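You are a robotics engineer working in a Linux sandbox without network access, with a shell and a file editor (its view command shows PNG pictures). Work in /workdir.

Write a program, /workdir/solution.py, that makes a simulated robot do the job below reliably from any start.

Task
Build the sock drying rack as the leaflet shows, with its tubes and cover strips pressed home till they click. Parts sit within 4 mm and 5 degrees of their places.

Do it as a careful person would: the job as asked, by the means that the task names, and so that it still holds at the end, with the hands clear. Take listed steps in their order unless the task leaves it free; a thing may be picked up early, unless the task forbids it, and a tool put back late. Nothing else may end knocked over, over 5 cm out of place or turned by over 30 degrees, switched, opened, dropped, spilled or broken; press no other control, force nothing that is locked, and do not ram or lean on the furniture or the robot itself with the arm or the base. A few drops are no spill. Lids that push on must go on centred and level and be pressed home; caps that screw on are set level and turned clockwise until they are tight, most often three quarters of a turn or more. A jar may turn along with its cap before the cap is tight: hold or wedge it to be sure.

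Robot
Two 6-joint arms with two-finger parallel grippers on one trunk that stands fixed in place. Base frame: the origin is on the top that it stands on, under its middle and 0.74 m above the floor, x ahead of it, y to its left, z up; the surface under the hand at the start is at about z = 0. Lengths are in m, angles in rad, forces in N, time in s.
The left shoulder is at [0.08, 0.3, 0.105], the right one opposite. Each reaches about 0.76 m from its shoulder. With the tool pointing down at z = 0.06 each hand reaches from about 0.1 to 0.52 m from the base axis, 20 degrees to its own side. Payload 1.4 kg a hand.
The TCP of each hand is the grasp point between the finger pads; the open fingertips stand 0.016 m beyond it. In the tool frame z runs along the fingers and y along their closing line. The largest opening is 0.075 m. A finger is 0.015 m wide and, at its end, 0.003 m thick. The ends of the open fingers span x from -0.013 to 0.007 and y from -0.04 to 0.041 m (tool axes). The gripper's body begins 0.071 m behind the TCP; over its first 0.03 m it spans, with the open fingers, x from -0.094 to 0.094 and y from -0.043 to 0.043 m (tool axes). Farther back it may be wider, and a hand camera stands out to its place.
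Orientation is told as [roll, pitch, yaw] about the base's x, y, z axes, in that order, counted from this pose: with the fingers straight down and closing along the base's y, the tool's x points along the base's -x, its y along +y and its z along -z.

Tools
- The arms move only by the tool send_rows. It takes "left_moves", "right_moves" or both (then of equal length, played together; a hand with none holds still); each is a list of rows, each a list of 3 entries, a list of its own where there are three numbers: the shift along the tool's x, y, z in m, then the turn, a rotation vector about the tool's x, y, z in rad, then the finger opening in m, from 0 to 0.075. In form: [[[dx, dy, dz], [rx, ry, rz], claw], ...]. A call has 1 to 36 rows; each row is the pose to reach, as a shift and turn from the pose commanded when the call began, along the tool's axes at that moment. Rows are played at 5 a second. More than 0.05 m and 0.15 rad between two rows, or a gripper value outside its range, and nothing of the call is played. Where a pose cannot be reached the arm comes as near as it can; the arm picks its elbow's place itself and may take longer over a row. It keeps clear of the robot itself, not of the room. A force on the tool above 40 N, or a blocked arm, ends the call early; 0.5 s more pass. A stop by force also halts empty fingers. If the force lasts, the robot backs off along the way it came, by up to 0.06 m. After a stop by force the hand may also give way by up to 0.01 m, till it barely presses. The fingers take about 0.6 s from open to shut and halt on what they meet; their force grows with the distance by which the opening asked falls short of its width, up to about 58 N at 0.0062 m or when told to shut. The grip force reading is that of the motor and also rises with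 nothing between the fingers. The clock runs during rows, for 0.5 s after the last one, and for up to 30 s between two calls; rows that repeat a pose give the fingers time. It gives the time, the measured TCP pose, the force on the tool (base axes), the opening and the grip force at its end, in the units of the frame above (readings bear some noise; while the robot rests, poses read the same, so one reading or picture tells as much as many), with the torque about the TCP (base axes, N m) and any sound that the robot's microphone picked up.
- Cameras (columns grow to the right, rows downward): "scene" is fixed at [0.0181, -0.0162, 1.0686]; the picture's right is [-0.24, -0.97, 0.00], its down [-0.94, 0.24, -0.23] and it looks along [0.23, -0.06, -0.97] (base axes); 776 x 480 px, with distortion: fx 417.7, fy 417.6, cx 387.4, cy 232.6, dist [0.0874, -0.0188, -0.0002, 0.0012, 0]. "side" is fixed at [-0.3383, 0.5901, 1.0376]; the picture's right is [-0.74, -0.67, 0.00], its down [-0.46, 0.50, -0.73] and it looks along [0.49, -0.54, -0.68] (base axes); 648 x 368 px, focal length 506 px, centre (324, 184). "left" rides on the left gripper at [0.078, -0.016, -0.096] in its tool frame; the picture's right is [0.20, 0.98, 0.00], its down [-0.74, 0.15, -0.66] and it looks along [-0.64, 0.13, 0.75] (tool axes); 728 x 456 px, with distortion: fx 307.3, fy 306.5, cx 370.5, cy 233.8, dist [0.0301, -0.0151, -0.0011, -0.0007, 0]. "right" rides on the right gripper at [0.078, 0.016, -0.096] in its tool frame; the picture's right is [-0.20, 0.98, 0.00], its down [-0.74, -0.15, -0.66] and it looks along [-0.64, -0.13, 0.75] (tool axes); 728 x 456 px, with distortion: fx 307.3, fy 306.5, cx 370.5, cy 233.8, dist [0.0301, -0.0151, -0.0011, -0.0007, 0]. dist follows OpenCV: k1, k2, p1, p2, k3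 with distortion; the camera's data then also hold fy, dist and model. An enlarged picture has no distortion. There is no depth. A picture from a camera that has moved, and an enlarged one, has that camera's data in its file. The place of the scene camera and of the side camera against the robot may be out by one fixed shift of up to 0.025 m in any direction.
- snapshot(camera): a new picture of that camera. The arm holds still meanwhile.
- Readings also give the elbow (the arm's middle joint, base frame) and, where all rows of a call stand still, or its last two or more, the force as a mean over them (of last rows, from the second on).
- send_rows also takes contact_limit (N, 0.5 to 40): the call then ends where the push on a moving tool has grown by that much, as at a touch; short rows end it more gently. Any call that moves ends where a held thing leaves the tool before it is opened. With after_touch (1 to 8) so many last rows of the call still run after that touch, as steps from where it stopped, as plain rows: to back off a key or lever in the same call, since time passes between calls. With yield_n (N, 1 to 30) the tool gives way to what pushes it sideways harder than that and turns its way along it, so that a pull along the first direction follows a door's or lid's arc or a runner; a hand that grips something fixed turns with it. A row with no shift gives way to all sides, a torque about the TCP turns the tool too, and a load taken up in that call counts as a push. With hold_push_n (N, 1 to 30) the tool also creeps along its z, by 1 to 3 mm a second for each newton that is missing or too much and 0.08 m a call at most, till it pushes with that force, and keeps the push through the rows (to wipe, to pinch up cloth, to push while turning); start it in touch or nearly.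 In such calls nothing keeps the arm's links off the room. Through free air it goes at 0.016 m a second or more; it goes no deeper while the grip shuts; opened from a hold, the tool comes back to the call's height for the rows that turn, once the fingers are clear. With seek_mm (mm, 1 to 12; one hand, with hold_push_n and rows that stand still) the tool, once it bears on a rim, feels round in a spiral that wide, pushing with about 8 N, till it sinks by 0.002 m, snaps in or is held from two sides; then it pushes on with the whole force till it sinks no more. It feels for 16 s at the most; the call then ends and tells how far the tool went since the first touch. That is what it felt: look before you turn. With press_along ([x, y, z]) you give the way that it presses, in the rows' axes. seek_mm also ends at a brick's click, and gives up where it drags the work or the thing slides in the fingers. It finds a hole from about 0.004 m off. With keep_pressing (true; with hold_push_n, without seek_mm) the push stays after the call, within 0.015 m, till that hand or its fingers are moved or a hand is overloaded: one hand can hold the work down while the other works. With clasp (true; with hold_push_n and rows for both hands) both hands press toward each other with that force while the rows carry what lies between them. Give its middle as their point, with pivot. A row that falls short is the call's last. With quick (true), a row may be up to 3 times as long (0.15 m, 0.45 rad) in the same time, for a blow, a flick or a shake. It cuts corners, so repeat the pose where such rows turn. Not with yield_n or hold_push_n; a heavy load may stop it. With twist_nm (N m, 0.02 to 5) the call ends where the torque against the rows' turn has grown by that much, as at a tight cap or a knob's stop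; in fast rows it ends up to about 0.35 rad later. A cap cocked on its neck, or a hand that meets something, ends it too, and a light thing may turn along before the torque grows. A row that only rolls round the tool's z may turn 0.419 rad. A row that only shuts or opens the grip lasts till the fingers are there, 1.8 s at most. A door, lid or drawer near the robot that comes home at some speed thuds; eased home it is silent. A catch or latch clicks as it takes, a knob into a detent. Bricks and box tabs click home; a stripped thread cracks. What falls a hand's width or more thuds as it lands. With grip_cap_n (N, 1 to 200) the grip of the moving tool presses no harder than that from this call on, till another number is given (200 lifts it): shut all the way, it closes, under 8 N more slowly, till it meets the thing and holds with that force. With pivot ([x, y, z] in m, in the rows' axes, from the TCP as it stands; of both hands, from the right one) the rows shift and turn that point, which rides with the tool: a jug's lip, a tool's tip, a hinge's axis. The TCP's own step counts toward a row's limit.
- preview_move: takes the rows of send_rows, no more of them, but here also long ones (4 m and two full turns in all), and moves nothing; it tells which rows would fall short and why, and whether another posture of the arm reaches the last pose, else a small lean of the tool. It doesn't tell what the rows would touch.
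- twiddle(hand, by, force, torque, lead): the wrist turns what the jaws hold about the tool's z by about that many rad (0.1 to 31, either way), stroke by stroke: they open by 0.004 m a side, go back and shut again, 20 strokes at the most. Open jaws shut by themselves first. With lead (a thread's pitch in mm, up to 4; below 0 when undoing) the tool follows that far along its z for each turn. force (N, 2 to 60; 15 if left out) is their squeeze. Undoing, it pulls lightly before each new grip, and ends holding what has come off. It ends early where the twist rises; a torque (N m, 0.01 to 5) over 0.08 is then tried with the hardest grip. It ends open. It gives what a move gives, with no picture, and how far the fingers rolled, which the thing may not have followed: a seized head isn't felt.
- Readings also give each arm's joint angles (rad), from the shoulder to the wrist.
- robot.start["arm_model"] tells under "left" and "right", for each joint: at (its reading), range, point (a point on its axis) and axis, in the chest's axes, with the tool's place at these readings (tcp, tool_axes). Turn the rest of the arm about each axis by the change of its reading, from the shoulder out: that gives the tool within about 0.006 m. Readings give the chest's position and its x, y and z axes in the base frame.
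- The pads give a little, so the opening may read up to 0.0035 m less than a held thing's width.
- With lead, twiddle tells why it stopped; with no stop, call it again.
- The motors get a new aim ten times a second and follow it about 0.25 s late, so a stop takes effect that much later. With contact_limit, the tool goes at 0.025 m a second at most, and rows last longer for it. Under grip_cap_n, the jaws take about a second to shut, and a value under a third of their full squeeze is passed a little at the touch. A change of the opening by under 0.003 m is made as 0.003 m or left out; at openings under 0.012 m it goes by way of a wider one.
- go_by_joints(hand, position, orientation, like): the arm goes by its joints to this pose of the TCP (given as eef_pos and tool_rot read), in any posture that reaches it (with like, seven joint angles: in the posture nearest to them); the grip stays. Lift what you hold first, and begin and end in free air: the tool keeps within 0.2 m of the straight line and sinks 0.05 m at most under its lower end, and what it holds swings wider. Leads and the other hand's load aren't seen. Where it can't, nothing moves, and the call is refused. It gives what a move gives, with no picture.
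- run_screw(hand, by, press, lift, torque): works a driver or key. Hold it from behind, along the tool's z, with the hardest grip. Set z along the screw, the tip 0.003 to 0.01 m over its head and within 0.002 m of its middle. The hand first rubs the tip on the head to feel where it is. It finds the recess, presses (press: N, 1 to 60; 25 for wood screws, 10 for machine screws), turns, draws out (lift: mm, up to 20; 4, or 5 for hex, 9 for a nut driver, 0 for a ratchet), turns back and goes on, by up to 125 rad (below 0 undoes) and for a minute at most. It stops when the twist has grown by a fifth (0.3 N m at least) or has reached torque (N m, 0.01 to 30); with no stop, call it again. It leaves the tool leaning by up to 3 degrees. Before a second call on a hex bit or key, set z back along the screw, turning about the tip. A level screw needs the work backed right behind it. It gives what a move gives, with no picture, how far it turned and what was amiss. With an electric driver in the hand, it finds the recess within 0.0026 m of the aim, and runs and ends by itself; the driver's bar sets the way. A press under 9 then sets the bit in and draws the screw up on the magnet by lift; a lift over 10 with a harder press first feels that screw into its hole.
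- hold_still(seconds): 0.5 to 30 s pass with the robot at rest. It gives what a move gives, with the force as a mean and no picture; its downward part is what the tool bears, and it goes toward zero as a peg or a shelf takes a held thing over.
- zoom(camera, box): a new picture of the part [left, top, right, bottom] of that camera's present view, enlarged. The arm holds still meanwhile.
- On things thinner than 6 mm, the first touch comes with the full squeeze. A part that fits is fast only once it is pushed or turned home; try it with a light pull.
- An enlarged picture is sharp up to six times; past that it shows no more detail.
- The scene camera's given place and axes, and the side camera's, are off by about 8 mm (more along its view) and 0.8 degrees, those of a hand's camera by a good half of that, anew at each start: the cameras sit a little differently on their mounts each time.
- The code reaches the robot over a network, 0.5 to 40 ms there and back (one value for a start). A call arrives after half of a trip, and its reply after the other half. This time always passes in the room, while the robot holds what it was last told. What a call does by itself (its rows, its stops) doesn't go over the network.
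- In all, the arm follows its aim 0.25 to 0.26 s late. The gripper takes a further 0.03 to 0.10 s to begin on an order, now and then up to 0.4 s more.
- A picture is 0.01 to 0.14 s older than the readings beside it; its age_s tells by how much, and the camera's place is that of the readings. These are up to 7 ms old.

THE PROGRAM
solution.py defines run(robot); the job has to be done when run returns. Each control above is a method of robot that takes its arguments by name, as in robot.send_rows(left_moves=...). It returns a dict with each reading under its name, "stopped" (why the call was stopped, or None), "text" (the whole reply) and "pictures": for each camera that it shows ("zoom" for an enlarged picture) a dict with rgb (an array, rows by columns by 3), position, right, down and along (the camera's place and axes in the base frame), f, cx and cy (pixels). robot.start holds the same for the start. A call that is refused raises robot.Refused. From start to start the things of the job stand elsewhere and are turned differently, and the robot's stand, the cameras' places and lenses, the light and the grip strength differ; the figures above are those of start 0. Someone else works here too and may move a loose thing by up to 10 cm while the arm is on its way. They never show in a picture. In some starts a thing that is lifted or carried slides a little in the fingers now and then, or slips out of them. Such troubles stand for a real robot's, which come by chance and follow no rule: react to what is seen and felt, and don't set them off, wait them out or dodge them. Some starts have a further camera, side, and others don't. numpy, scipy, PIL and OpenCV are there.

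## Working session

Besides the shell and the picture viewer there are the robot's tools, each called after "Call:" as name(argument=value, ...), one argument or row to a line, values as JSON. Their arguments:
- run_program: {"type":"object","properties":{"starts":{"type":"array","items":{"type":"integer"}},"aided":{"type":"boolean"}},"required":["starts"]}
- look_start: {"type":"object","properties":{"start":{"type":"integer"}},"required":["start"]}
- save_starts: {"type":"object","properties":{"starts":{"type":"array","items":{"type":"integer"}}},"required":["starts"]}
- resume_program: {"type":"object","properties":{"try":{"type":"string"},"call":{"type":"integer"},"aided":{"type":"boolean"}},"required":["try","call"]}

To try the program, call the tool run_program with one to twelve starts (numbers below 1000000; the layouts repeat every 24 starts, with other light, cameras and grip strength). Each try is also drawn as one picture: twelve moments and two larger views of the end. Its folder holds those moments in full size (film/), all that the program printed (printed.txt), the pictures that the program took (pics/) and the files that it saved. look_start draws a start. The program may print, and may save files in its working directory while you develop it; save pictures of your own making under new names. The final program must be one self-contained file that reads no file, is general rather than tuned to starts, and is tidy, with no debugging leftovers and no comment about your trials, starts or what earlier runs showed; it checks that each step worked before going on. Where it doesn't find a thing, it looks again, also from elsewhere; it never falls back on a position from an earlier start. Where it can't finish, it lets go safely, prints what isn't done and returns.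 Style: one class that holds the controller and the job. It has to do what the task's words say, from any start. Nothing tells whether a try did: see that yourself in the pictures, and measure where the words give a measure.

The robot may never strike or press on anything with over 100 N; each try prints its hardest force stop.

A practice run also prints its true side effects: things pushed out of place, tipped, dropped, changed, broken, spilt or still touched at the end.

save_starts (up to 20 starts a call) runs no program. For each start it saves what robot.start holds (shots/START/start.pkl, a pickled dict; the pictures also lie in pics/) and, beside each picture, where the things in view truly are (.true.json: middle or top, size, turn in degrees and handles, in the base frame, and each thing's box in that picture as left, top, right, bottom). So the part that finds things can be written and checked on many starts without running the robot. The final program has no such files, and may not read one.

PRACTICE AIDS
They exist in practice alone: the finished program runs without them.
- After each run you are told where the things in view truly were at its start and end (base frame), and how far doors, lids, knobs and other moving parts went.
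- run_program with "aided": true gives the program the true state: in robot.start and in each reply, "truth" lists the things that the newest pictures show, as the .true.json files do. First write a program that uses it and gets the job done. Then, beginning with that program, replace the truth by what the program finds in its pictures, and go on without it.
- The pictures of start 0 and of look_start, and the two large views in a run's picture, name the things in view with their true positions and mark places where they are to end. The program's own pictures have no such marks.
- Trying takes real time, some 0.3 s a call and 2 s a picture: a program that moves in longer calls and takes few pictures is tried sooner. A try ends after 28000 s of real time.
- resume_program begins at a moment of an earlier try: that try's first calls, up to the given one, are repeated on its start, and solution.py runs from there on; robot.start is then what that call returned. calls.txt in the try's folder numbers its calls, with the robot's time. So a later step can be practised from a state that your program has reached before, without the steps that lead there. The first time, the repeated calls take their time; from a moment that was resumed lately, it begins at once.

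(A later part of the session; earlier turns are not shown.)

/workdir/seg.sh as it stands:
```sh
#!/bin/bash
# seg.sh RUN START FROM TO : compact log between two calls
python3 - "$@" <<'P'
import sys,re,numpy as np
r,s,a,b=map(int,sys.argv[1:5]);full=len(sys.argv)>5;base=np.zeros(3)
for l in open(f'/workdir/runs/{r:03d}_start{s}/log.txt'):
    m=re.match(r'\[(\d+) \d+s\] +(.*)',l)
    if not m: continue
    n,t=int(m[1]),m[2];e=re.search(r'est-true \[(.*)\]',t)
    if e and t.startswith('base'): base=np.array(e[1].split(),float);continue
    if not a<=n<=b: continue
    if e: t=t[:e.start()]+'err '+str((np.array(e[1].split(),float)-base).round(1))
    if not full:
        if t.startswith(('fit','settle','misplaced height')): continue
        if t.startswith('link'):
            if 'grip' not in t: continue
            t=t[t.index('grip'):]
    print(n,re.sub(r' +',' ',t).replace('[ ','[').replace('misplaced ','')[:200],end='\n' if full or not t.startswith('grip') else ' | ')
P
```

View /workdir/v/a.png

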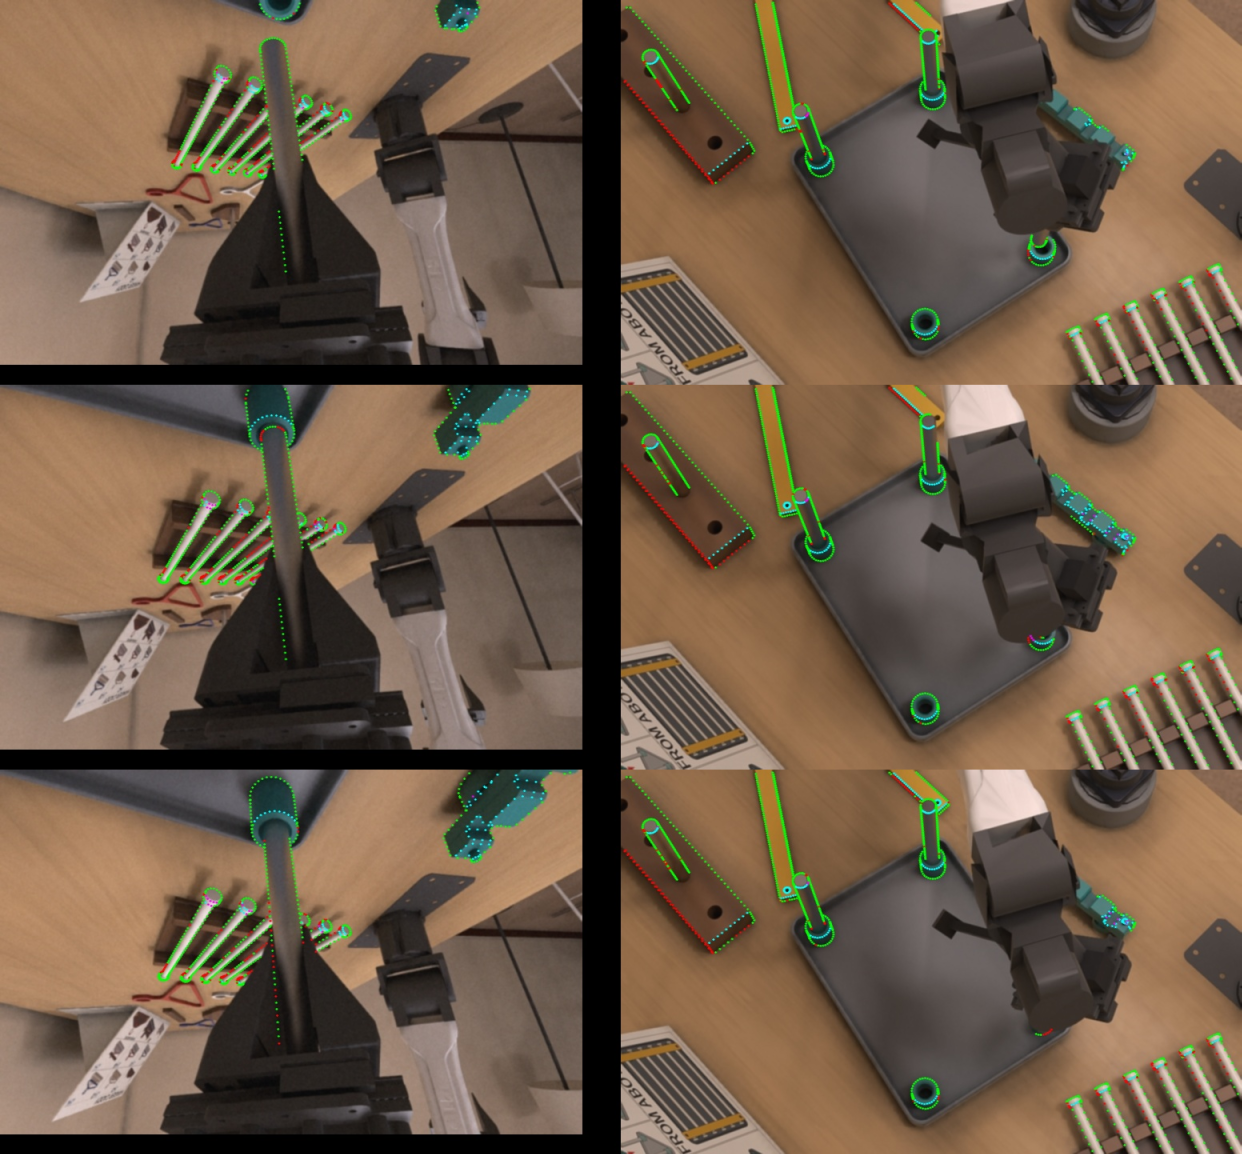

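```bash
cd /workdir; ./seg.sh 26 401 474 512 | grep -v "base \[" | cut -c1-200 | head -32; echo; ./seg.sh 26 404 525 552 | grep -v "base \[" | cut -c1-200 | head -24
```

```text
475 rod true [473. 345. 23.] tilt 11 err [-3.2 0.9 -0.3]
475 pick rod [-1.1 1.7 -0.1 -1.1 1.7 -0.2]
477 glide [0.3 -0.1 0.3 -4.3 -4.9 0.6] F [-0.9, -0.5, 1.4] gap 0.0278 trail [-0.1 1.2 -7.1] [-0.1 0.3 -0.3]
479 glide [-0.1 -1.1 -1.8 0. 11. -2.4] F [-0.2, 0.1, -2.8] gap 0.0089
479 ==== PLACE rod [0. 85. 182.8] [481.5 4.9 182.8]
479 turn [48. 0. 0.] q [-87. 58. 109. 82. -59. 92.] guard [195.]
483 watcher True [109.7 -115.8 198.8] [1.3 -0.7 2.2 0.4 0.6 0.2]
486 grip [-1. 0.1 -1.1 0.6 4.2 4.3] | 486 ALIGN grip rod [0. 0. -1. 0. -0. 0.]
486 grip [-0.1 0.2 -1.3 1.6 14.1 -9.6] | 486 rod true [487. 5. 245.] tilt 59 err [2. 0.3 -1.8]
490 grip [1.9 0.5 1.4 3.8 -26.3 5.5] | 490 ALIGN grip rod [0. 0. -3. -0. 31.4 -0. ]
490 grip [-0.1 0.2 2.8 1.2 -30.5 1.1] | 490 rod true [487. -2. 208.] tilt 60 err [0.1 -1. 1.1]
490 line_up rod [0.4 -1.5 21.8 -6. -1.4 30.8]
494 grip [-0.8 -0.3 0. -2.7 -1.3 -8.3] | 494 ALIGN grip rod [0. 0. 1. 0. -10.5 0. ]
494 grip [-0.1 -0.1 -0.8 -0.7 8.9 -0.2] | 494 rod true [490. -2. 200.] tilt 59 err [2.3 0.2 -1.3]
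494 line_up rod [0.8 -0.4 18.5 4. -0.2 13.3]
498 grip [0.8 0.2 -0.1 1.6 0.6 3. ] | 498 ALIGN grip rod [0. 0. -1. -0. 0. -0.]
498 ALIGN grip rod [-1. 0. 0. -0. 0. -0.]
498 grip [0.9 0. 0.7 0.1 2. -0.6] | 498 rod true [488. -2. 202.] tilt 59 err [1.8 -0.3 -0.9]
498 line_up rod [0.2 -0.8 18.6 -0.6 -0.8 18. ]
499 glide [2.8 2.2 12.3 0.5 -33.7 12.5] F [4.0, -6.0, 4.9] gap 0.0089
501 press 6 [1.4 1.2 9.1 -2.6 -29.5 5.8] F [-0.59, 1.06, 5.23]
501 !! MISS
502 glide [-1.3 2.4 11.1 -7. -16.2 3.9] F [-4.2, 5.7, -3.8] gap 0.0089
505 grip [-0.5 0.3 2.6 2.1 -11.5 2.5] | 505 ALIGN grip rod [0. 0. -3. 0. 20.9 0. ]
505 grip [-0.2 0.1 3. 0.4 -20.9 0.3] | 505 rod true [489. 3. 229.] tilt 62 err [0.3 0.5 0.7]
509 grip [-0.2 0.7 3.9 5.5 -25.6 1.1] | 509 ALIGN grip rod [-0. -0. -3. -0. 20.9 -0. ]
509 grip [-0. 0.3 3. 2. -20.7 0.9] | 509 rod true [489. -2. 204.] tilt 59 err [0.4 0.8 1.4]
509 line_up rod [-0.3 0.3 21.8 -0.7 0.3 23.4]
510 glide [4.6 1. 14.2 -16.3 -44.9 14.2] F [2.8, -6.5, 5.8] gap 0.0089
512 press 6 [3.1 -0.2 10.9 -17.6 -37.6 5.6] F [-1.28, 1.91, 5.11]
512 !! MISS

525 glide [-1.1 0.2 -0.2 -4.6 7.1 -1.7] F [-0.6, -1.3, 2.1] gap 0.0278 trail [0.7 -0.8 0. ]
527 glide [1. 0.4 0.6 -0.9 -2.9 0.5] F [0.1, 0.2, -3.1] gap 0.0088
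527 ==== PLACE rod [0. 51. 182.8] [230.5 21.4 182.8]
527 turn [12. 0. 0.] q [-111. 15. 139. 124. -14. 38.] guard [127.2]
531 watcher True [193.8 -386.2 309.1] [-0.5 -0.6 1.7 1.5 -1.1 -1.7]
534 grip [-1.7 0.1 -1. 0.8 -4.1 2.5] | 534 rod true [251. 15. 231.] tilt 23 err [2.1 -1.1 -0.1]
538 grip [-1.6 0.4 -1.5 2.6 -10.8 3.9] | 538 rod true [250. 15. 200.] tilt 24 err [1.7 -0.7 -0.3]
538 line_up rod [-0.8 0.8 17.3 -0.9 0.8 16.4]
542 grip [-2. 0.2 -1.1 1.4 -3.8 7.4] | 542 rod true [250. 15. 202.] tilt 24 err [1.9 -1.2 0.3]
542 line_up rod [-0.9 0.3 20.7 -0.3 0.4 18.2]
543 glide [-2. 3.3 10.5 -13.9 -9.4 -3.9] F [1.5, -3.8, 8.0] gap 0.0088
545 press 6 [-2.2 2.8 9.5 -13.9 -7.5 -3.4] F [-0.79, -0.3, 11.24]
545 !! MISS
546 glide [0.4 0.7 1.9 -4.3 -7.9 0. ] F [-1.8, 4.1, -4.9] gap 0.0088
549 grip [-1.6 0.3 -1. 1.9 22.6 7.2] | 549 rod true [249. 18. 218.] tilt 24 err [1.7 -1. 0.3]
```

```bash
cd /workdir; for a in "400 560 566" "400 649 655" "403 558 562" "403 965 983" "406 273 279" "406 819 824" "411 232 254" "411 296 309"; do echo "-- $a"; ./seg.sh 26 $a | grep -v "base \[\|turn \|TROUBLE\|TEXT\|174. \]\|183.\]\|86.\]\|194.\]\|174.\]" | cut -c1-200; done
```

```text
-- 400 560 566
560 inspect rod [0.7 1.8 1. 0.5 1.7 -0.2]
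560 inspect rod [0.2 2.2 1.1 -0.5 2.2 0.1]
560 inspect rod [-0.2 2.8 1.3 -0.6 2.8 0.5]
560 ==== PICK left strip [235. -206. 5.] grasp [-40. 0. 17.5] 38.0
566 ALIGN strip strip [10. 0. 0. -0. 0. -0.]
566 strip true [171. -169. 5.] tilt 0 err [61.9 -10.7 -0. ]
-- 400 649 655
649 ==== PICK right strip [73.8 -165.3 5. ] grasp [60. 0. 17.5] 38.0
655 ALIGN strip strip [-17. -0. 0. 0. -0. 0.]
655 strip true [62. -139. 5.] tilt 0 err [-4.6 2.1 0. ]
655 pick strip [-6.2 17.4 -0. -20.9 6.4 -0. ]
-- 403 558 562
558 ==== PICK right strip [216.4 -489.5 5. ] grasp [60. 0. 17.5] 38.0
562 ALIGN strip strip [0. 12. 0. -0. 0. -41.9]
562 ALIGN strip strip [-38. 0. -0. 0. -0. -0.]
562 strip true [163. -569. 5.] tilt 0 err [11.9 52.9 -0. ]
562 pick strip [-25.8 -31.6 -0. -25.6 -31.7 -0. ]
-- 403 965 983
965 ==== PICK right strip [122.4 -497.1 5. ] grasp [60. 0. 17.5] 38.0
969 strip true [109. -493. 5.] tilt 0 err [-2.1 1.3 0. ]
969 pick strip [0.1 0. 0. -0.1 0. -0. ]
973 STOPPED stopped in row 2 (right hand): the force on the tool passed its limit at 43 N (the readings are from after the stop); the commanded pose is now the measured one
976 glide [0.2 0.7 -0.6 -1.5 1. -0.6] F [0.3, 0.0, -2.6] gap 0.0421
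979 ==== PICK right strip [122.4 -497.1 5. ] grasp [60. 0. 17.5] 38.0
983 strip true [109. -493. 5.] tilt 0 err [-2.2 0.9 0. ]
-- 406 273 279
273 ==== PICK left rail [323.2 -157.6 23.5] grasp [-20. 0. 33.] 23.0
279 ALIGN rail rail [0. 6. 0. -0. 0. -83.8]
279 rail true [335. -204. 24.] tilt 0 err [-44.2 58.4 -0.5]
-- 406 819 824
819 ==== PICK left strip [100.5 -124.8 5. ] grasp [80. 0. 17.5] 23.0
824 ALIGN strip strip [-30. 0. -0. -0. -0. 0.]
824 strip true [46. -104. 5.] tilt 0 err [-0.8 0.2 -0. ]
824 pick strip [-28.8 10. -0. -28.6 10.6 -0. ]
-- 411 232 254
232 ==== PICK right rail [340.5 -496.2 23.5] grasp [20. 0. 33.] 23.0
236 ALIGN rail rail [0. -4. 0. -0. 0. 41.9]
236 ALIGN rail rail [14. -0. 0. -0. 0. 0.]
236 rail true [346. -583. 24.] tilt 0 err [-8.1 67. -0.5]
236 pick rail [-7. -14.7 -0. -8.4 -14.8 -0. ]
238 glide [0.6 0.3 1. 1.9 0. 1.9] F [-1.9, 1.9, -3.2] gap 0.0418
241 ==== PICK right rail [332.8 -510.9 23.5] grasp [20. 0. 33.] 30.0
245 ALIGN rail rail [35. 0. 0. -0. -0. -0.]
245 rail true [346. -583. 24.] tilt 0 err [-6.4 33.1 -0.5]
245 pick rail [1.7 -33.9 -0. 1.7 -33.9 -0. ]
247 glide [0.9 0.1 -1. -0.1 -0.8 0.5] F [0.0, 0.3, -3.4] gap 0.0418
250 ==== PICK right rail [391.3 -466.5 23.5] grasp [-20. 0. 33.] 23.0
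254 rail true [400. -470. 24.] tilt 0 err [-3.6 -1.6 -0.5]
254 pick rail [0. 0. -0. -0.1 0. -0. ]
-- 411 296 309
296 ==== PICK right rail [334.5 -544.8 23.5] grasp [0. 0. 33.] 23.0
300 ALIGN rail rail [34. 0. 0. 0. -0. -0.]
300 rail true [346. -583. 24.] tilt 0 err [-5. -0.7 -0.5]
300 pick rail [1.5 -33.8 -0. 1.5 -33.8 -0. ]
302 glide [0. 0.7 -2.1 4.7 5.6 0.6] F [-2.3, 0.9, -3.3] gap 0.0416
305 ==== PICK right rail [336. -578.6 23.5] grasp [20. 0. 33.] 30.0
309 rail true [346. -583. 24.] tilt 0 err [-5. -0.8 -0.6]
309 pick rail [-0.1 -0. -0. 0.1 -0. -0. ]
```

```bash
cd /workdir && wc -l src/*.py && cat src/main.py
```

```text
    91 src/dev.py
    16 src/draw.py
   180 src/kin.py
   746 src/main.py
   323 src/plan.py
   284 src/shapes.py
   338 src/vision.py
  1978 total


# ---------------------------------------------------------------- the job

BAR_PATTERNS = {"base": (GREY, 0.01, 0.28, 0.21), "rail": (TEAL, 0.03, 0.215, 0.022),
                "strip": (YELLOW, 0.008, 0.215, 0.02), "rest": (WHITE, 0.024, 0.262, 0.009, NOTCHES),
                "holder": (WOOD, 0.022, 0.23, 0.062), "rod": (WHITE, 0.01, 0.262, 0.009),
                "tube": (GREY, 0.008, 0.16, 0.014)}
LYING = {"tube": [shifted((-TUBE_LENGTH / 2, 0, TUBE_R)) @ turned(1, np.pi / 2) @ turned(2, np.pi / 2)],
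         "rail": [np.eye(4)] + [shifted((0, s * 0.026, 0.016)) @ turned(0, s * 1.73) for s in (-1, 1)],
         "rod": [shifted(0.007 * UP)], "strip": [np.eye(4)]}
FIXTURES = "holder", "rest"
PARKING_YAWS = (2.3, 1.1, 0.0)
SHAKE = FRICTION * (1, 1, -1, 1, 1, 1)
PRESS_SPOTS = {"tube": [(0, 0, TUBE_LENGTH)], "strip": [(x, 0, STRIP_TOP) for x in (0, -0.08, 0.08, 0)]}
MOST_STEPS, MOST_FAILURES = 70, 8  # in all, and with one part
DETOUR = 4  # the cost of laying a part down to take it anew
SURVEYING = (-1.7, -0.7, 0.7, 0.7, -0.7, -1.9), (1.7, 1.0, 2.4, 1.45, 0.7, 1.9)  # ranges of postures
WATCHING = (-2.2, -0.8, 0.6, -0.3, -1.25, -1.95), (2.2, 1.2, 2.6, 1.48, 1.25, 1.95)
WIDEST_TURN = 2.0  # rad within one call, whose rotation vectors must stay well under half a turn


def play_of(thing, shift, turn):
    """How a resting thing may differ from where it is believed to be, given its looseness sideways."""
    if not thing.parent:
        upright = thing.local[2, :3] ** 2
        return spread(shift * (1 - upright) + 0.05, turn * upright + 0.02) + thing.astray * spread(0.5, (2, 0.3, 0.3))
    if thing.kind == "tube":
        return spread((shift / 2, shift / 2, 0.3), (1, 1, 0.01))
    if thing.kind == "rod":
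        return spread((2 * shift, shift, 0.3), (0.01, 0.1, turn))
    return spread((shift, shift, 0.3), (0.3, 0.1, turn))


def doubt_of_guess(thing):
    """By how many millimetres and degrees a thing may be off the place that its colour suggests."""
    if thing.kind in ("base", "holder"):
        return {"x": 33, "y": 30, "yaw": 15}
    if thing.kind != "tube":
        return {"x": 33, "y": 9, "yaw": 5}
    if thing.parent:
        return {}
    return {"x": 12, "y": 12} if thing.local[2, 2] > 0.5 else {"x": 15, "z": 45, "pitch": 7}


def restore(things, poses):
    for thing, (local, parent) in zip(things, poses):
        thing.local, thing.parent = local, parent


def misplacement(part, pose):
    """How far a part's mating ends are from where they would be in a pose."""
    ends = HANDLING[part.kind].ends
    return apply(where(part), ends) - apply(pose, ends)


class RackBuilder:
    """Looks at the kit, calibrates the arms on it and puts the parts in one after the other."""

    def __init__(self, robot):
        self.robot = robot
        self.troubles = RuntimeError, ValueError, robot.Refused
        self.rng = np.random.default_rng(0)
        self.arms = [make_arm(hand, robot.start) for hand in ARM_FOOT]
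        self.scene = make_thing("scene", camera_pose(robot.start["pictures"]["scene"]), play=spread((8, 8, 20), 0.8))
        for camera in [self.scene] + [arm.camera for arm in self.arms]:
            camera.table = table_colour(robot.start["pictures"][camera.kind])
            camera.view = make_view(robot.start["pictures"][camera.kind], camera)
        self.body, self.room = make_thing("body", np.eye(4)), make_thing("room", np.eye(4))
        self.kit = make_kit()
        self.base = self.kit[0]
        self.seats = make_seats(self.base)
        self.things = []  # all whose place is known
        self.part, self.seat = self.base, None  # the part in work, and where it is going
        self.outset = None  # the view from above before the work begins

    # ------------------------------------------------------------ moving

    def hear(self, reply):
        for arm in self.arms:
            if arm.hand + "_eef_pos" in reply:
                read_arm(arm, reply)
        self.part.clicks += len(re.findall(r"heard.*(snap|click)", reply["text"]))
        return reply

    def play(self, arm, postures, opening=None):
        """Sends the arm through the postures, one a row where the steps are short enough."""
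        arm.opening = arm.opening if opening is None else opening
        if headroom(np.array(postures)).min() < -0.2:
            raise RuntimeError("a pose is out of reach")
        arm.watching = False
        postures = [arm.command, *np.clip(postures, Q_LOW, Q_HIGH)]
        path = np.array(sum(map(paced, postures, postures[1:]), []))
        while len(path):
            moves = twist(inv(link_frames(arm.command)[6]) @ link_frames(path[:36])[:, 6])
            moves = moves[np.maximum.accumulate(np.linalg.norm(moves[:, 3:], axis=1)) < WIDEST_TURN]
            rows = [[move[:3].tolist(), move[3:].tolist(), float(arm.opening)] for move in moves]
            reply = self.hear(self.robot.send_rows(**{arm.hand + "_moves": rows}))
            short = re.search(r"out of reach.*?row (\d+).*", reply["text"])
            if reply["stopped"] or short:
                arm.command = arm.q if reply["stopped"] else path[max(int(short[1]) - 2, 0)]
                arm.in_step = False
                self.get_in_step(arm)
                raise RuntimeError(reply["stopped"] or short[0])
            arm.command, path = path[len(rows) - 1], path[len(rows):]
            if arm.load and not arm.opening and not self.grips(arm, arm.load):
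                raise RuntimeError(f"the {arm.load.kind} has slipped out of the fingers")
        return reply

    def get_in_step(self, arm):
        """Rows count from the commanded pose, which is uncertain after a stop; this sets it anew."""
        if not arm.in_step:
            T = shifted(ARM_FOOT[arm.hand]) @ link_frames(arm.q)[6]
            turn = Rotation.from_matrix((T @ TOOL_DOWN)[:3, :3]).as_euler("xyz")
            with contextlib.suppress(self.robot.Refused):
                reply = self.robot.go_by_joints(hand=arm.hand, position=T[:3, 3].tolist(), orientation=turn.tolist(),
                                                like=arm.readings)
                arm.command, arm.in_step = arm.q, True
                self.hear(reply)

    def shake(self, arm, q, size):
        """Shakes the joints out of their friction, ever less."""
        swings = [q + SHAKE * swing * (-1) ** i for i, swing in enumerate(np.linspace(size, 0.7, 8))]
        self.play(arm, paced(arm.command, q, 0.012) + list(np.repeat(swings, 2, axis=0)) + [q])

    def settle(self, arm, q, tries=1):
        """Brings the free arm to rest at q, and allows from then on for what it stays off its aim."""
        for _ in range(tries):
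            self.shake(arm, q, 1.6)
            arm.command = q + 0.6 * np.clip(arm.q - q, -FRICTION, FRICTION)
            miss = twist(inv(link_frames(q)[6]) @ link_frames(arm.q)[6])
            if np.linalg.norm(miss / spread(1.5, 0.6)) < 1:
                break

    def glide(self, arm, T, step=0.012, within=np.inf):
        """Moves the tool straight to T, each joint's aim leading by its friction."""
        here = where(arm.tool)
        move = twist(inv(here) @ T)
        count = 2 + int(max(np.linalg.norm(move[:3]) / step, np.linalg.norm(move[3:]) / 0.06))
        path = easy_posture(arm, here @ untwist(np.outer(np.linspace(0, 1, count + 1)[1:], move)))
        lead = FRICTION * np.tanh(np.diff([arm.q, *path], axis=0) * count / 0.004)
        reply = self.play(arm, list(path + lead) + [path[-1] + lead[-1]])
        for _ in range(3):
            if np.linalg.norm((where(arm.tool) - T)[:3, 3]) > within:
                reply = self.play(arm, [arm.command + 0.8 * (path[-1] - arm.q)] * 2)
        return reply

    def other(self, arm):
        return self.arms[arm is self.arms[0]]

    def obstacles(self, arm, but=None):
        things = [thing for thing in self.things if thing not in (arm.load, but)]
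        return surroundings([self.body, self.room] + things, self.other(arm))

    def space_for(self, arm):
        """A function that gives the arm's clearance in any postures, with what it holds now."""
        obstacles = self.obstacles(arm)
        load = arm.load and load_beads(arm.load.kind, self.grasp_of(arm))
        gap = arm.gap if arm.load else arm.opening
        return lambda q: np.min([clearance(arm, q, gap, load, obstacles), guard_clearance(arm, q) - 0.01,
                                 (outreach(q) - 0.02) / 2], 0)

    def travel(self, arm, goal):
        """Goes to a posture by a way that keeps clear of everything."""
        self.get_in_step(arm)
        route = headroom(goal) > 0 and find_route(arm.q, goal, self.space_for(arm), self.rng)
        if not route:
            raise RuntimeError("there is no free way for the arm")
        route[0] = arm.command
        self.play(arm, sum((paced(a, b, 0.03 if arm.load else 0.04) for a, b in zip(route, route[1:])), []) + [goal] * 2)

    def park(self, arm, yaw=PARKING_YAWS[0]):
        """Swings the arm aside; with a part in the hand, it waits over the place where it took that."""
        goal = arm.lifted if arm.load else np.array([yaw * np.sign(ARM_FOOT[arm.hand][1]), 0.15, 0.95, 1.4, 0, 0])
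        if span(arm.command, goal) > 0.01:
            self.travel(arm, goal)

    def park_both(self, yaw=PARKING_YAWS[0]):
        first, second = sorted(self.arms, key=lambda arm: not arm.watching)
        with contextlib.suppress(RuntimeError):
            self.park(first, yaw)
        self.park(second, yaw)
        self.park(first, yaw)

    def rise(self, arm, height):
        """Takes the hand straight up toward a height, as far as it reaches."""
        poses = shifted(np.linspace(0, max(height - where(arm.tool)[2, 3], 0) * UP, 20)) @ where(arm.tool)
        reached = np.minimum.accumulate(headroom(easy_posture(arm, poses))) > -0.05
        self.glide(arm, poses[max(reached.sum() - 1, 0)], 0.015)

    # ------------------------------------------------------------ looking

    def snapshot(self, camera):
        camera.view = make_view(self.hear(self.robot.snapshot(camera=camera.kind))["pictures"][camera.kind], camera)
        return camera.view

    def close_up(self, camera, things, margin=0.015):
        """An enlarged view of some things."""
        size = camera.view.size
        pixels = np.clip(project(camera.view, extent(things, margin))[0], 0, size)
        half = np.clip((np.ptp(pixels, axis=0) / size).max(), 1 / 6, 1) * size / 2
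        middle = np.clip((pixels.min(0) + pixels.max(0)) / 2, half, size - half)
        box = np.clip([middle - half, middle + half], 0, size).ravel().tolist()
        return make_view(self.hear(self.robot.zoom(camera=camera.kind, box=box))["pictures"]["zoom"], camera)

    def limbs(self):
        return [self.body] + [thing for arm in self.arms for thing in [*arm.links.values(), *arm.fingers]]

    def occluders(self):
        return self.things + self.limbs()

    def of_kind(self, *kinds):
        return [thing for thing in self.things if thing.kind in kinds]

    def group_of(self, carrier):
        """A thing with all that it carries."""
        return [thing for thing in self.kit if carrier in lineage(thing)]

    def lose(self, thing):
        """Forgets where a thing is."""
        group = self.group_of(thing)
        self.things = [other for other in self.things if other not in group]
        put(thing, where(thing), None, None)
        thing.seat, thing.clicks, thing.astray = None, 0, thing.kind in LYING

    def guesses(self, thing, view):
        """Yields places where a thing may be. One that went astray may have fallen over, or onto the rack."""
        colour, height, *bars = BAR_PATTERNS[thing.kind]
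        if thing.astray:
            yield from filter(None, self.free_seats(thing.kind) + [thing.origin])
        if thing.kind == "tube":
            view = changes(view, self.outset) if view.camera is self.scene else view
            yield from (make_thing("seat", shifted((x, y, 0))) for x, y in match_posts(view, self.limbs()))
        former, poses = heading_of(thing.local), LYING[thing.kind] if thing.astray else [np.eye(4)]
        for level in (0, RAIL_LEVEL + RAIL_TOP)[:1 + thing.astray]:
            for x, y, heading in match_bars(view, self.limbs(), colour, level + height, *bars):
                place = shifted((x, y, level)) @ turned(2, heading + np.pi * np.round((former - heading) / np.pi))
                if not level or covers(self.base, (x, y, 0)):
                    yield from (make_thing("seat", place @ pose) for pose in poses)

    def try_out(self, thing, camera, free):
        """Fits a thing to a close-up of its guessed place; tells how well that bears it out, and gives the view."""
        group = self.group_of(thing)
        view = self.close_up(camera, group, 0.035)
        eye = where(camera)[:3, 3]
        align([view], group, thing, self.occluders(), 3, **doubt_of_guess(thing))
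        if thing.astray and not thing.parent:
            fit_edges([view], group, free, self.occluders() + group)
            rest_on(thing, self.things + [self.room], eye)
        fit = fit_edges([view], group, free, self.occluders() + group, 12)
        share, count = support(fit, group)
        vague = not thing.astray and camera not in free and np.diag(covariance_of(fit, thing))[:2].max() > 1e-6
        core = apply(where(thing), HANDLING.get(thing.kind, HANDLING["spot"]).beads[:, :3])
        known = np.isfinite(cast(self.of_kind(thing.kind), eye, core)[0]).mean() > 0.6
        in_body = thing.astray and distance_to(obstacles_of([self.body]), core[None], 0)[0] < 0.001
        return 0 if count < 40 or vague or known or in_body else share, view

    def locate(self, thing, camera):
        """Looks for a thing with a camera, and returns the close-up that shows it."""
        group, results = self.group_of(thing), []
        free = group + [camera] * (not self.things)
        unfitted = [(part.local, part.parent) for part in free]
        for place in self.guesses(thing, camera.view):
            self.set_down(thing, place)
            for part in group:
                part.play = play_of(part, 3, 1.5) if part is thing else play_of(part, 0.5, 0.3)
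            share, view = self.try_out(thing, camera, free)
            results.append((share, view, thing.seat, [(part.local, part.parent) for part in free]))
            restore(free, unfitted)
            if share > 0.8 and not thing.astray:
                break
        _, view, thing.seat, poses = max(results + [(0.62, None, None, unfitted)], key=lambda result: result[0])
        restore(free, poses)
        self.things += group * bool(view)
        return view

    def missing(self):
        return [thing for thing in self.kit if thing.parent is None and thing not in self.things]

    def survey(self):
        """Looks from above for all things whose place is unknown, with the arms out of the way in one way after
< truncated lines 291-455 >
... pose, grasp[None], seating)
        if np.isinf(cost[0]):
            raise RuntimeError("the place is out of reach")
        return turn[0]

    def free_seats(self, kind):
        return [seat for seat in self.seats[kind] if not any(part.seat is seat for part in self.kit)]

    def bare_spots(self, part):
        """Some places on the bare table where a part can be laid down; what rolls is not, unless it has fallen."""
        if part.kind in ("tube", "rod") and not part.astray:
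            return []
        poses = shifted(self.rng.uniform((0.12, -0.6, 0), (0.48, 0.6, 0), (800, 3)))
        lying = self.rng.choice(LYING[part.kind][:None if part.astray else 1], len(poses))
        poses = poses @ turned(2, self.rng.uniform(0, np.pi, len(poses))) @ lying
        beads = load_beads(part.kind, inv(poses))
        obstacles = obstacles_of([self.body] + [thing for thing in self.things if thing is not part])
        free = distance_to(obstacles, beads[..., :3], beads[..., 3]) > 0.03
        poses = poses[free & is_bare(self.scene.view, beads).all(1)]
        return [make_thing("seat", pose) for pose in poses[:12 + 6 * part.failures]]

    def choose(self, kind):
        """The next part of a kind to move: with which arm, by which grasp, and where to.
        If no grasp suits both its place and its seat, it is first laid down somewhere handier."""
        how, seats = HANDLING[kind], self.free_seats(kind)
        parts = [part for part in self.of_kind(kind) if not part.seat]
        take = np.array([self.efforts(part, part) for part in parts]) + how.awkward
        give = np.array([self.efforts(parts[0], seat) for seat in seats])
        direct = np.minimum((take[:, None] + give).min((2, 3)), 1e3)
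        cramped = [min(np.linalg.norm(where(seat)[:2, 3] - foot[:2]) for foot in ARM_FOOT.values()) for seat in seats]
        urgency = direct + 10 * ramp(np.array(cramped), 0.25, 0.05)  # what will hem an arm in comes last
        urgency -= 100 * np.array([[part.astray] for part in parts])
        i, j = min(zip(*linear_sum_assignment(direct)), key=lambda pair: urgency[pair])
        options = [(take[i] + give[j], seats[j])]
        for spot in self.bare_spots(parts[i]) if direct[i, j] > 2 * DETOUR else ():
            via = self.efforts(parts[i], spot)
            options.append((take[i] + via + (via + give[j] + how.awkward).min() + DETOUR, spot))
        costs, seat = min(options, key=lambda option: option[0].min())
        side, grasp = np.unravel_index(costs.argmin(), costs.shape)
        return self.arms[side], parts[i], how.grasps[grasp], seat

    def destination(self, arm):
        """Where a part goes that is still held after a mishap: the oftener it failed, the sooner back down."""
        part = arm.load
        seats, spares = self.free_seats(part.kind), [part.origin] + self.bare_spots(part)
        costs = [self.visits(arm, part, where(seat), self.grasp_of(arm)[None], True)[0][0]
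                 + (seat in spares) * 20 * (1.7 - arm.failures) for seat in seats + spares]
        return (seats + spares)[np.argmin(costs)]

    # ------------------------------------------------------------ handling parts

    def grasp_of(self, arm):
        return inv(where(arm.load)) @ where(arm.tool)

    def grips(self, arm, part):
        return -0.004 < arm.gap - HANDLING[part.kind].width < 0.003

    def take_hold(self, arm, part, grasp):
        """Notes that the part rides on the grip, a frame at the TCP whose x runs along the part."""
        x, _, z = np.ptp(HANDLING[part.kind].ends, axis=0) @ grasp[:3, :3]
        arm.load, arm.failures = part, 0
        arm.held_at = arm.grip.local = turned(1, np.arctan2(-z, x))
        put(part, where(arm.tool) @ inv(grasp), arm.grip, None)

    def set_down(self, part, seat):
        """Notes that the part rests in a place."""
        put(part, where(seat), seat.parent and lineage(seat)[-1], play_of(part, 2, 1) + spread((0, 0, 2), (0, 1, 0)))
        part.seat = seat if seat in self.seats.get(part.kind, ()) else None

    def pick(self, arm, part, grasp):
        turn = self.best_turn(arm, part, where(part), grasp)
        arm.opening = HANDLING[part.kind].opening
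        ready = easy_posture(arm, stations(part.kind, where(part) @ turn @ grasp)[0])
        self.travel(arm, ready)
        self.settle(arm, ready)
        part.play, expected = play_of(part, 2, 1), where(part)
        fit = self.look(arm, [part], [part], None if part.parent or part.kind == "tube" else part)
        if self.gone(fit, [part]) or np.abs(misplacement(part, expected)).max() > 0.01:
            raise RuntimeError(f"the {part.kind} is no longer where it was")
        self.glide(arm, where(part) @ turn @ grasp, within=0.002)
        miss = twist(inv(where(part) @ turn @ grasp) @ where(arm.tool))
        self.play(arm, [arm.q] * 3, 0)
        part.origin = make_thing("seat", part.local, part.parent)
        if not self.grips(arm, part):
            self.lose(part)
            raise RuntimeError(f"the fingers missed the {part.kind}")
        self.take_hold(arm, part, grasp @ untwist(miss * (1, 0, 1, 0, 1, 0)))
        above = stations(part.kind, where(arm.tool))[3]
        arm.lifted = easy_posture(arm, above)
        self.glide(arm, above)

    def look_at_work(self, arm, seat, sliding=None):
        """Looks at the part in work together with its seat and what bears that."""
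        bearers = lineage(seat)[1:]
        around = self.group_of(bearers[-1]) if bearers else []
        for thing in bearers:
            thing.local = thing.seat.local if thing.seat else levelled(thing.local)
            thing.play = play_of(thing, 0.3, 0.2) if thing.parent else play_of(thing, 1.5, 0.7)
        loose = bearers + [self.part] * (arm.load is None and not self.part.clicks)
        fit = self.look(arm, loose, around + [self.part], sliding)
        if self.gone(fit, around) or self.gone(fit, [self.part]):
            raise RuntimeError(f"the {self.part.kind} or its seat is not where it should be")

    def line_up(self, arm, seat, turn):
        """Brings the held part to hover exactly over its seat."""
        part = arm.load
        self.look_at_work(arm, seat, arm.grip)
        for attempt in range(6):
            hover = shifted((HANDLING[part.kind].depth + HOVER) * UP) @ where(seat) @ turn
            self.settle(arm, posture(arm, hover @ self.grasp_of(arm)))
            self.look_at_work(arm, seat, arm.grip)
            off = np.linalg.norm(misplacement(part, where(seat) @ turn)[:, :2], axis=1).max()
            if off < (0.0008 if part.kind == "strip" else 0.0012) + 0.0001 * attempt or not seat.parent:
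                break

    def press(self, arm, T, point, force):
        q = posture(arm, T)
        slant = SLANTS[press_costs(arm, q[None]).argmin()]
        aim = np.clip(q + press_offset(arm, q, point, force, slant), Q_LOW, Q_HIGH)
        return self.play(arm, paced(arm.command, aim, 0.008) + [aim] * 2)

    def press_home(self, arm, part, T, point):
        """Presses ever harder till the part clicks, then eases off."""
        for force in PRESSES:
            if not part.clicks and (arm.load is None or self.grips(arm, part)):
                with contextlib.suppress(RuntimeError):
                    self.press(arm, T, point, force)
        self.play(arm, paced(arm.command, posture(arm, T), 0.015))

    def insert(self, arm, seat, turn):
        """Lowers the lined-up part, with a wiggle if it catches on a rim, and tells whether it went in."""
        part, depth = arm.load, HANDLING[arm.load.kind].depth
        T = where(seat) @ turn @ self.grasp_of(arm)
        rest = max(depth - 0.01, 0)
        entered = shifted(rest * UP) @ T

        def height():
            return misplacement(part, where(seat) @ turn)[:, 2].max()

        self.glide(arm, entered, 0.006)
        if height() > rest + 0.004:
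            self.shake(arm, posture(arm, entered), 1.3)
            self.press(arm, entered, entered[:3, 3], 6)
            if height() > rest + 0.006:
                return False
        self.glide(arm, T, 0.006)
        self.press(arm, T, T[:3, 3], 6)
        if not part.clicks:
            self.look_at_work(arm, seat)
        return part.clicks or (height() < (depth / 2 if rest > 0.005 else 0.0045)
                               and np.abs(misplacement(part, where(seat) @ turn)[:, :2]).max() < 0.005)

    def release(self, arm, seat):
        """Lets go of the held part in a seat and takes the hand away."""
        part = arm.load
        self.play(arm, paced(arm.command, arm.q, 0.015))
        self.play(arm, [arm.q] * 2, HANDLING[part.kind].opening)
        self.set_down(part, seat)
        arm.load = None
        self.glide(arm, stations(part.kind, where(arm.tool))[0])

    def place(self, arm, seat):
        part = arm.load
        turn = self.best_turn(arm, part, where(seat), self.grasp_of(arm), True)
        self.travel(arm, easy_posture(arm, stations(part.kind, where(seat) @ turn @ self.grasp_of(arm))[3]))
        self.post_watcher(arm, seat)
        for _ in range(3):
            self.line_up(arm, seat, turn)
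            if self.insert(arm, seat, turn):
                break
            self.glide(arm, shifted((HANDLING[part.kind].depth + 0.01) * UP) @ where(arm.tool))
        else:
            raise RuntimeError(f"the {part.kind} does not go in")
        if seat in self.seats["tube"]:
            self.press_home(arm, part, where(seat) @ turn @ self.grasp_of(arm), where(seat)[:3, 3])
        self.release(arm, seat)
        if not part.clicks:
            self.look_at_work(arm, seat)
        if seat in self.seats["rail"]:
            cover = self.seats["strip"][self.seats["rail"].index(seat)]
            put(cover, where(part) @ shifted(RAIL_TOP * UP), part, None)

    def press_with_fingertips(self, part):
        """Presses on a seated part, at one spot after the other, till it clicks."""
        how = HANDLING["spot"]
        for spot in PRESS_SPOTS[part.kind]:
            point = apply(where(part), spot)
            visits = [best_visits(arm, "spot", shifted(point), how.grasps, self.obstacles(arm, part), True)
                      for arm in self.arms]
            costs = np.array([cost + how.awkward for cost, _ in visits])
            if part.clicks or np.isinf(costs.min()):
                continue
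            costs += self.rng.uniform(0, part.failures, costs.shape)
            side, grasp = np.unravel_index(costs.argmin(), costs.shape)
            arm, touch = self.arms[side], visits[side][1][grasp] @ how.grasps[grasp]
            self.park(self.other(arm))
            arm.opening = 0
            self.travel(arm, easy_posture(arm, stations("spot", shifted(point) @ touch)[3]))
            self.look_at_work(arm, part.seat)
            point = apply(where(part), spot)
            _, T, hover, above = stations("spot", shifted(point) @ touch)
            self.settle(arm, posture(arm, hover), 3)
            self.glide(arm, T, 0.006)
            self.press_home(arm, part, T, point)
            self.glide(arm, above)
        if not part.clicks:
            raise RuntimeError(f"the {part.kind} does not click")

    # ------------------------------------------------------------ the whole job

    def recover(self, arm):
        """After a mishap: finds out whether the hand still holds its part, and takes it out of the work."""
        part = arm.load
        arm.failures += 1
        if part and part.clicks:
            self.release(arm, self.seat)
        elif part:
            self.hear(self.robot.hold_still(seconds=1))
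            if not self.grips(arm, part):
                arm.load = None
                self.lose(part)
        if self.space_for(arm)(arm.q[None])[0] < 0.03:
            self.play(arm, [arm.q] * 2, None if arm.load else min(arm.gap + 0.015, max(arm.opening, 0.042)))
            self.rise(arm, where(arm.tool)[2, 3] + 0.05)

    def unfinished(self):
        """The parts that are not home yet, in the leaflet's order."""
        return [part for kind in self.seats for part in self.kit
                if part.kind == kind and not (part.seat and (part.clicks or kind not in PRESS_SPOTS))]

    def advance(self):
        """Takes the next step."""
        kind = self.unfinished()[0].kind
        waiting = [part for part in self.unfinished() if part.kind == kind and part.seat]
        loaded = [arm for arm in self.arms if arm.load]
        if loaded:
            self.seat = self.destination(loaded[0])
            self.place(loaded[0], self.seat)
        elif waiting:
            self.part = waiting[0]
            self.press_with_fingertips(self.part)
        else:
            arm, self.part, grasp, self.seat = self.choose(kind)
            self.pick(arm, self.part, grasp)
            self.place(arm, self.seat)

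    def prepare(self):
        """Finds the kit and calibrates the arms on it."""
        for arm in self.arms:
            self.rise(arm, 0.3)
        self.survey()
        if self.base in self.missing():
            raise RuntimeError("the base is nowhere to be seen")
        for arm in self.arms:
            self.calibrate(arm)
        self.body.local = shifted(np.mean([arm.errors[12:15] for arm in self.arms], 0))
        self.outset = self.snapshot(self.scene)

    def assemble(self):
        for _ in range(MOST_STEPS):
            try:
                if not self.outset:
                    self.prepare()
                self.inspect()
                if not self.unfinished():
                    return
                self.advance()
            except self.troubles as trouble:
                print(trouble)
                self.part.failures += 1
                for arm in self.arms:
                    with contextlib.suppress(*self.troubles):
                        self.recover(arm)
                if self.part.failures >= MOST_FAILURES:
                    return

    def put_back(self, arm):
        """Sets the held part down where it was taken from, or on the bare table."""
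        for seat in [arm.load.origin] + self.bare_spots(arm.load):
            with contextlib.suppress(*self.troubles):
                if arm.load:
                    grasp = self.grasp_of(arm)
                    T = where(seat) @ self.best_turn(arm, arm.load, where(seat), grasp, True) @ grasp
                    self.travel(arm, easy_posture(arm, stations(arm.load.kind, T)[3]))
                    self.settle(arm, posture(arm, stations(arm.load.kind, T)[2]), 3)
                    self.glide(arm, T, 0.006)
                    self.release(arm, seat)

    def build(self):
        self.assemble()
        for arm in self.arms:
            if arm.load:
                self.put_back(arm)
        with contextlib.suppress(*self.troubles):
            self.park_both()
        if self.unfinished():
            print("Not done:", ", ".join(part.kind for part in self.unfinished()))


def run(robot):
    RackBuilder(robot).build()
```

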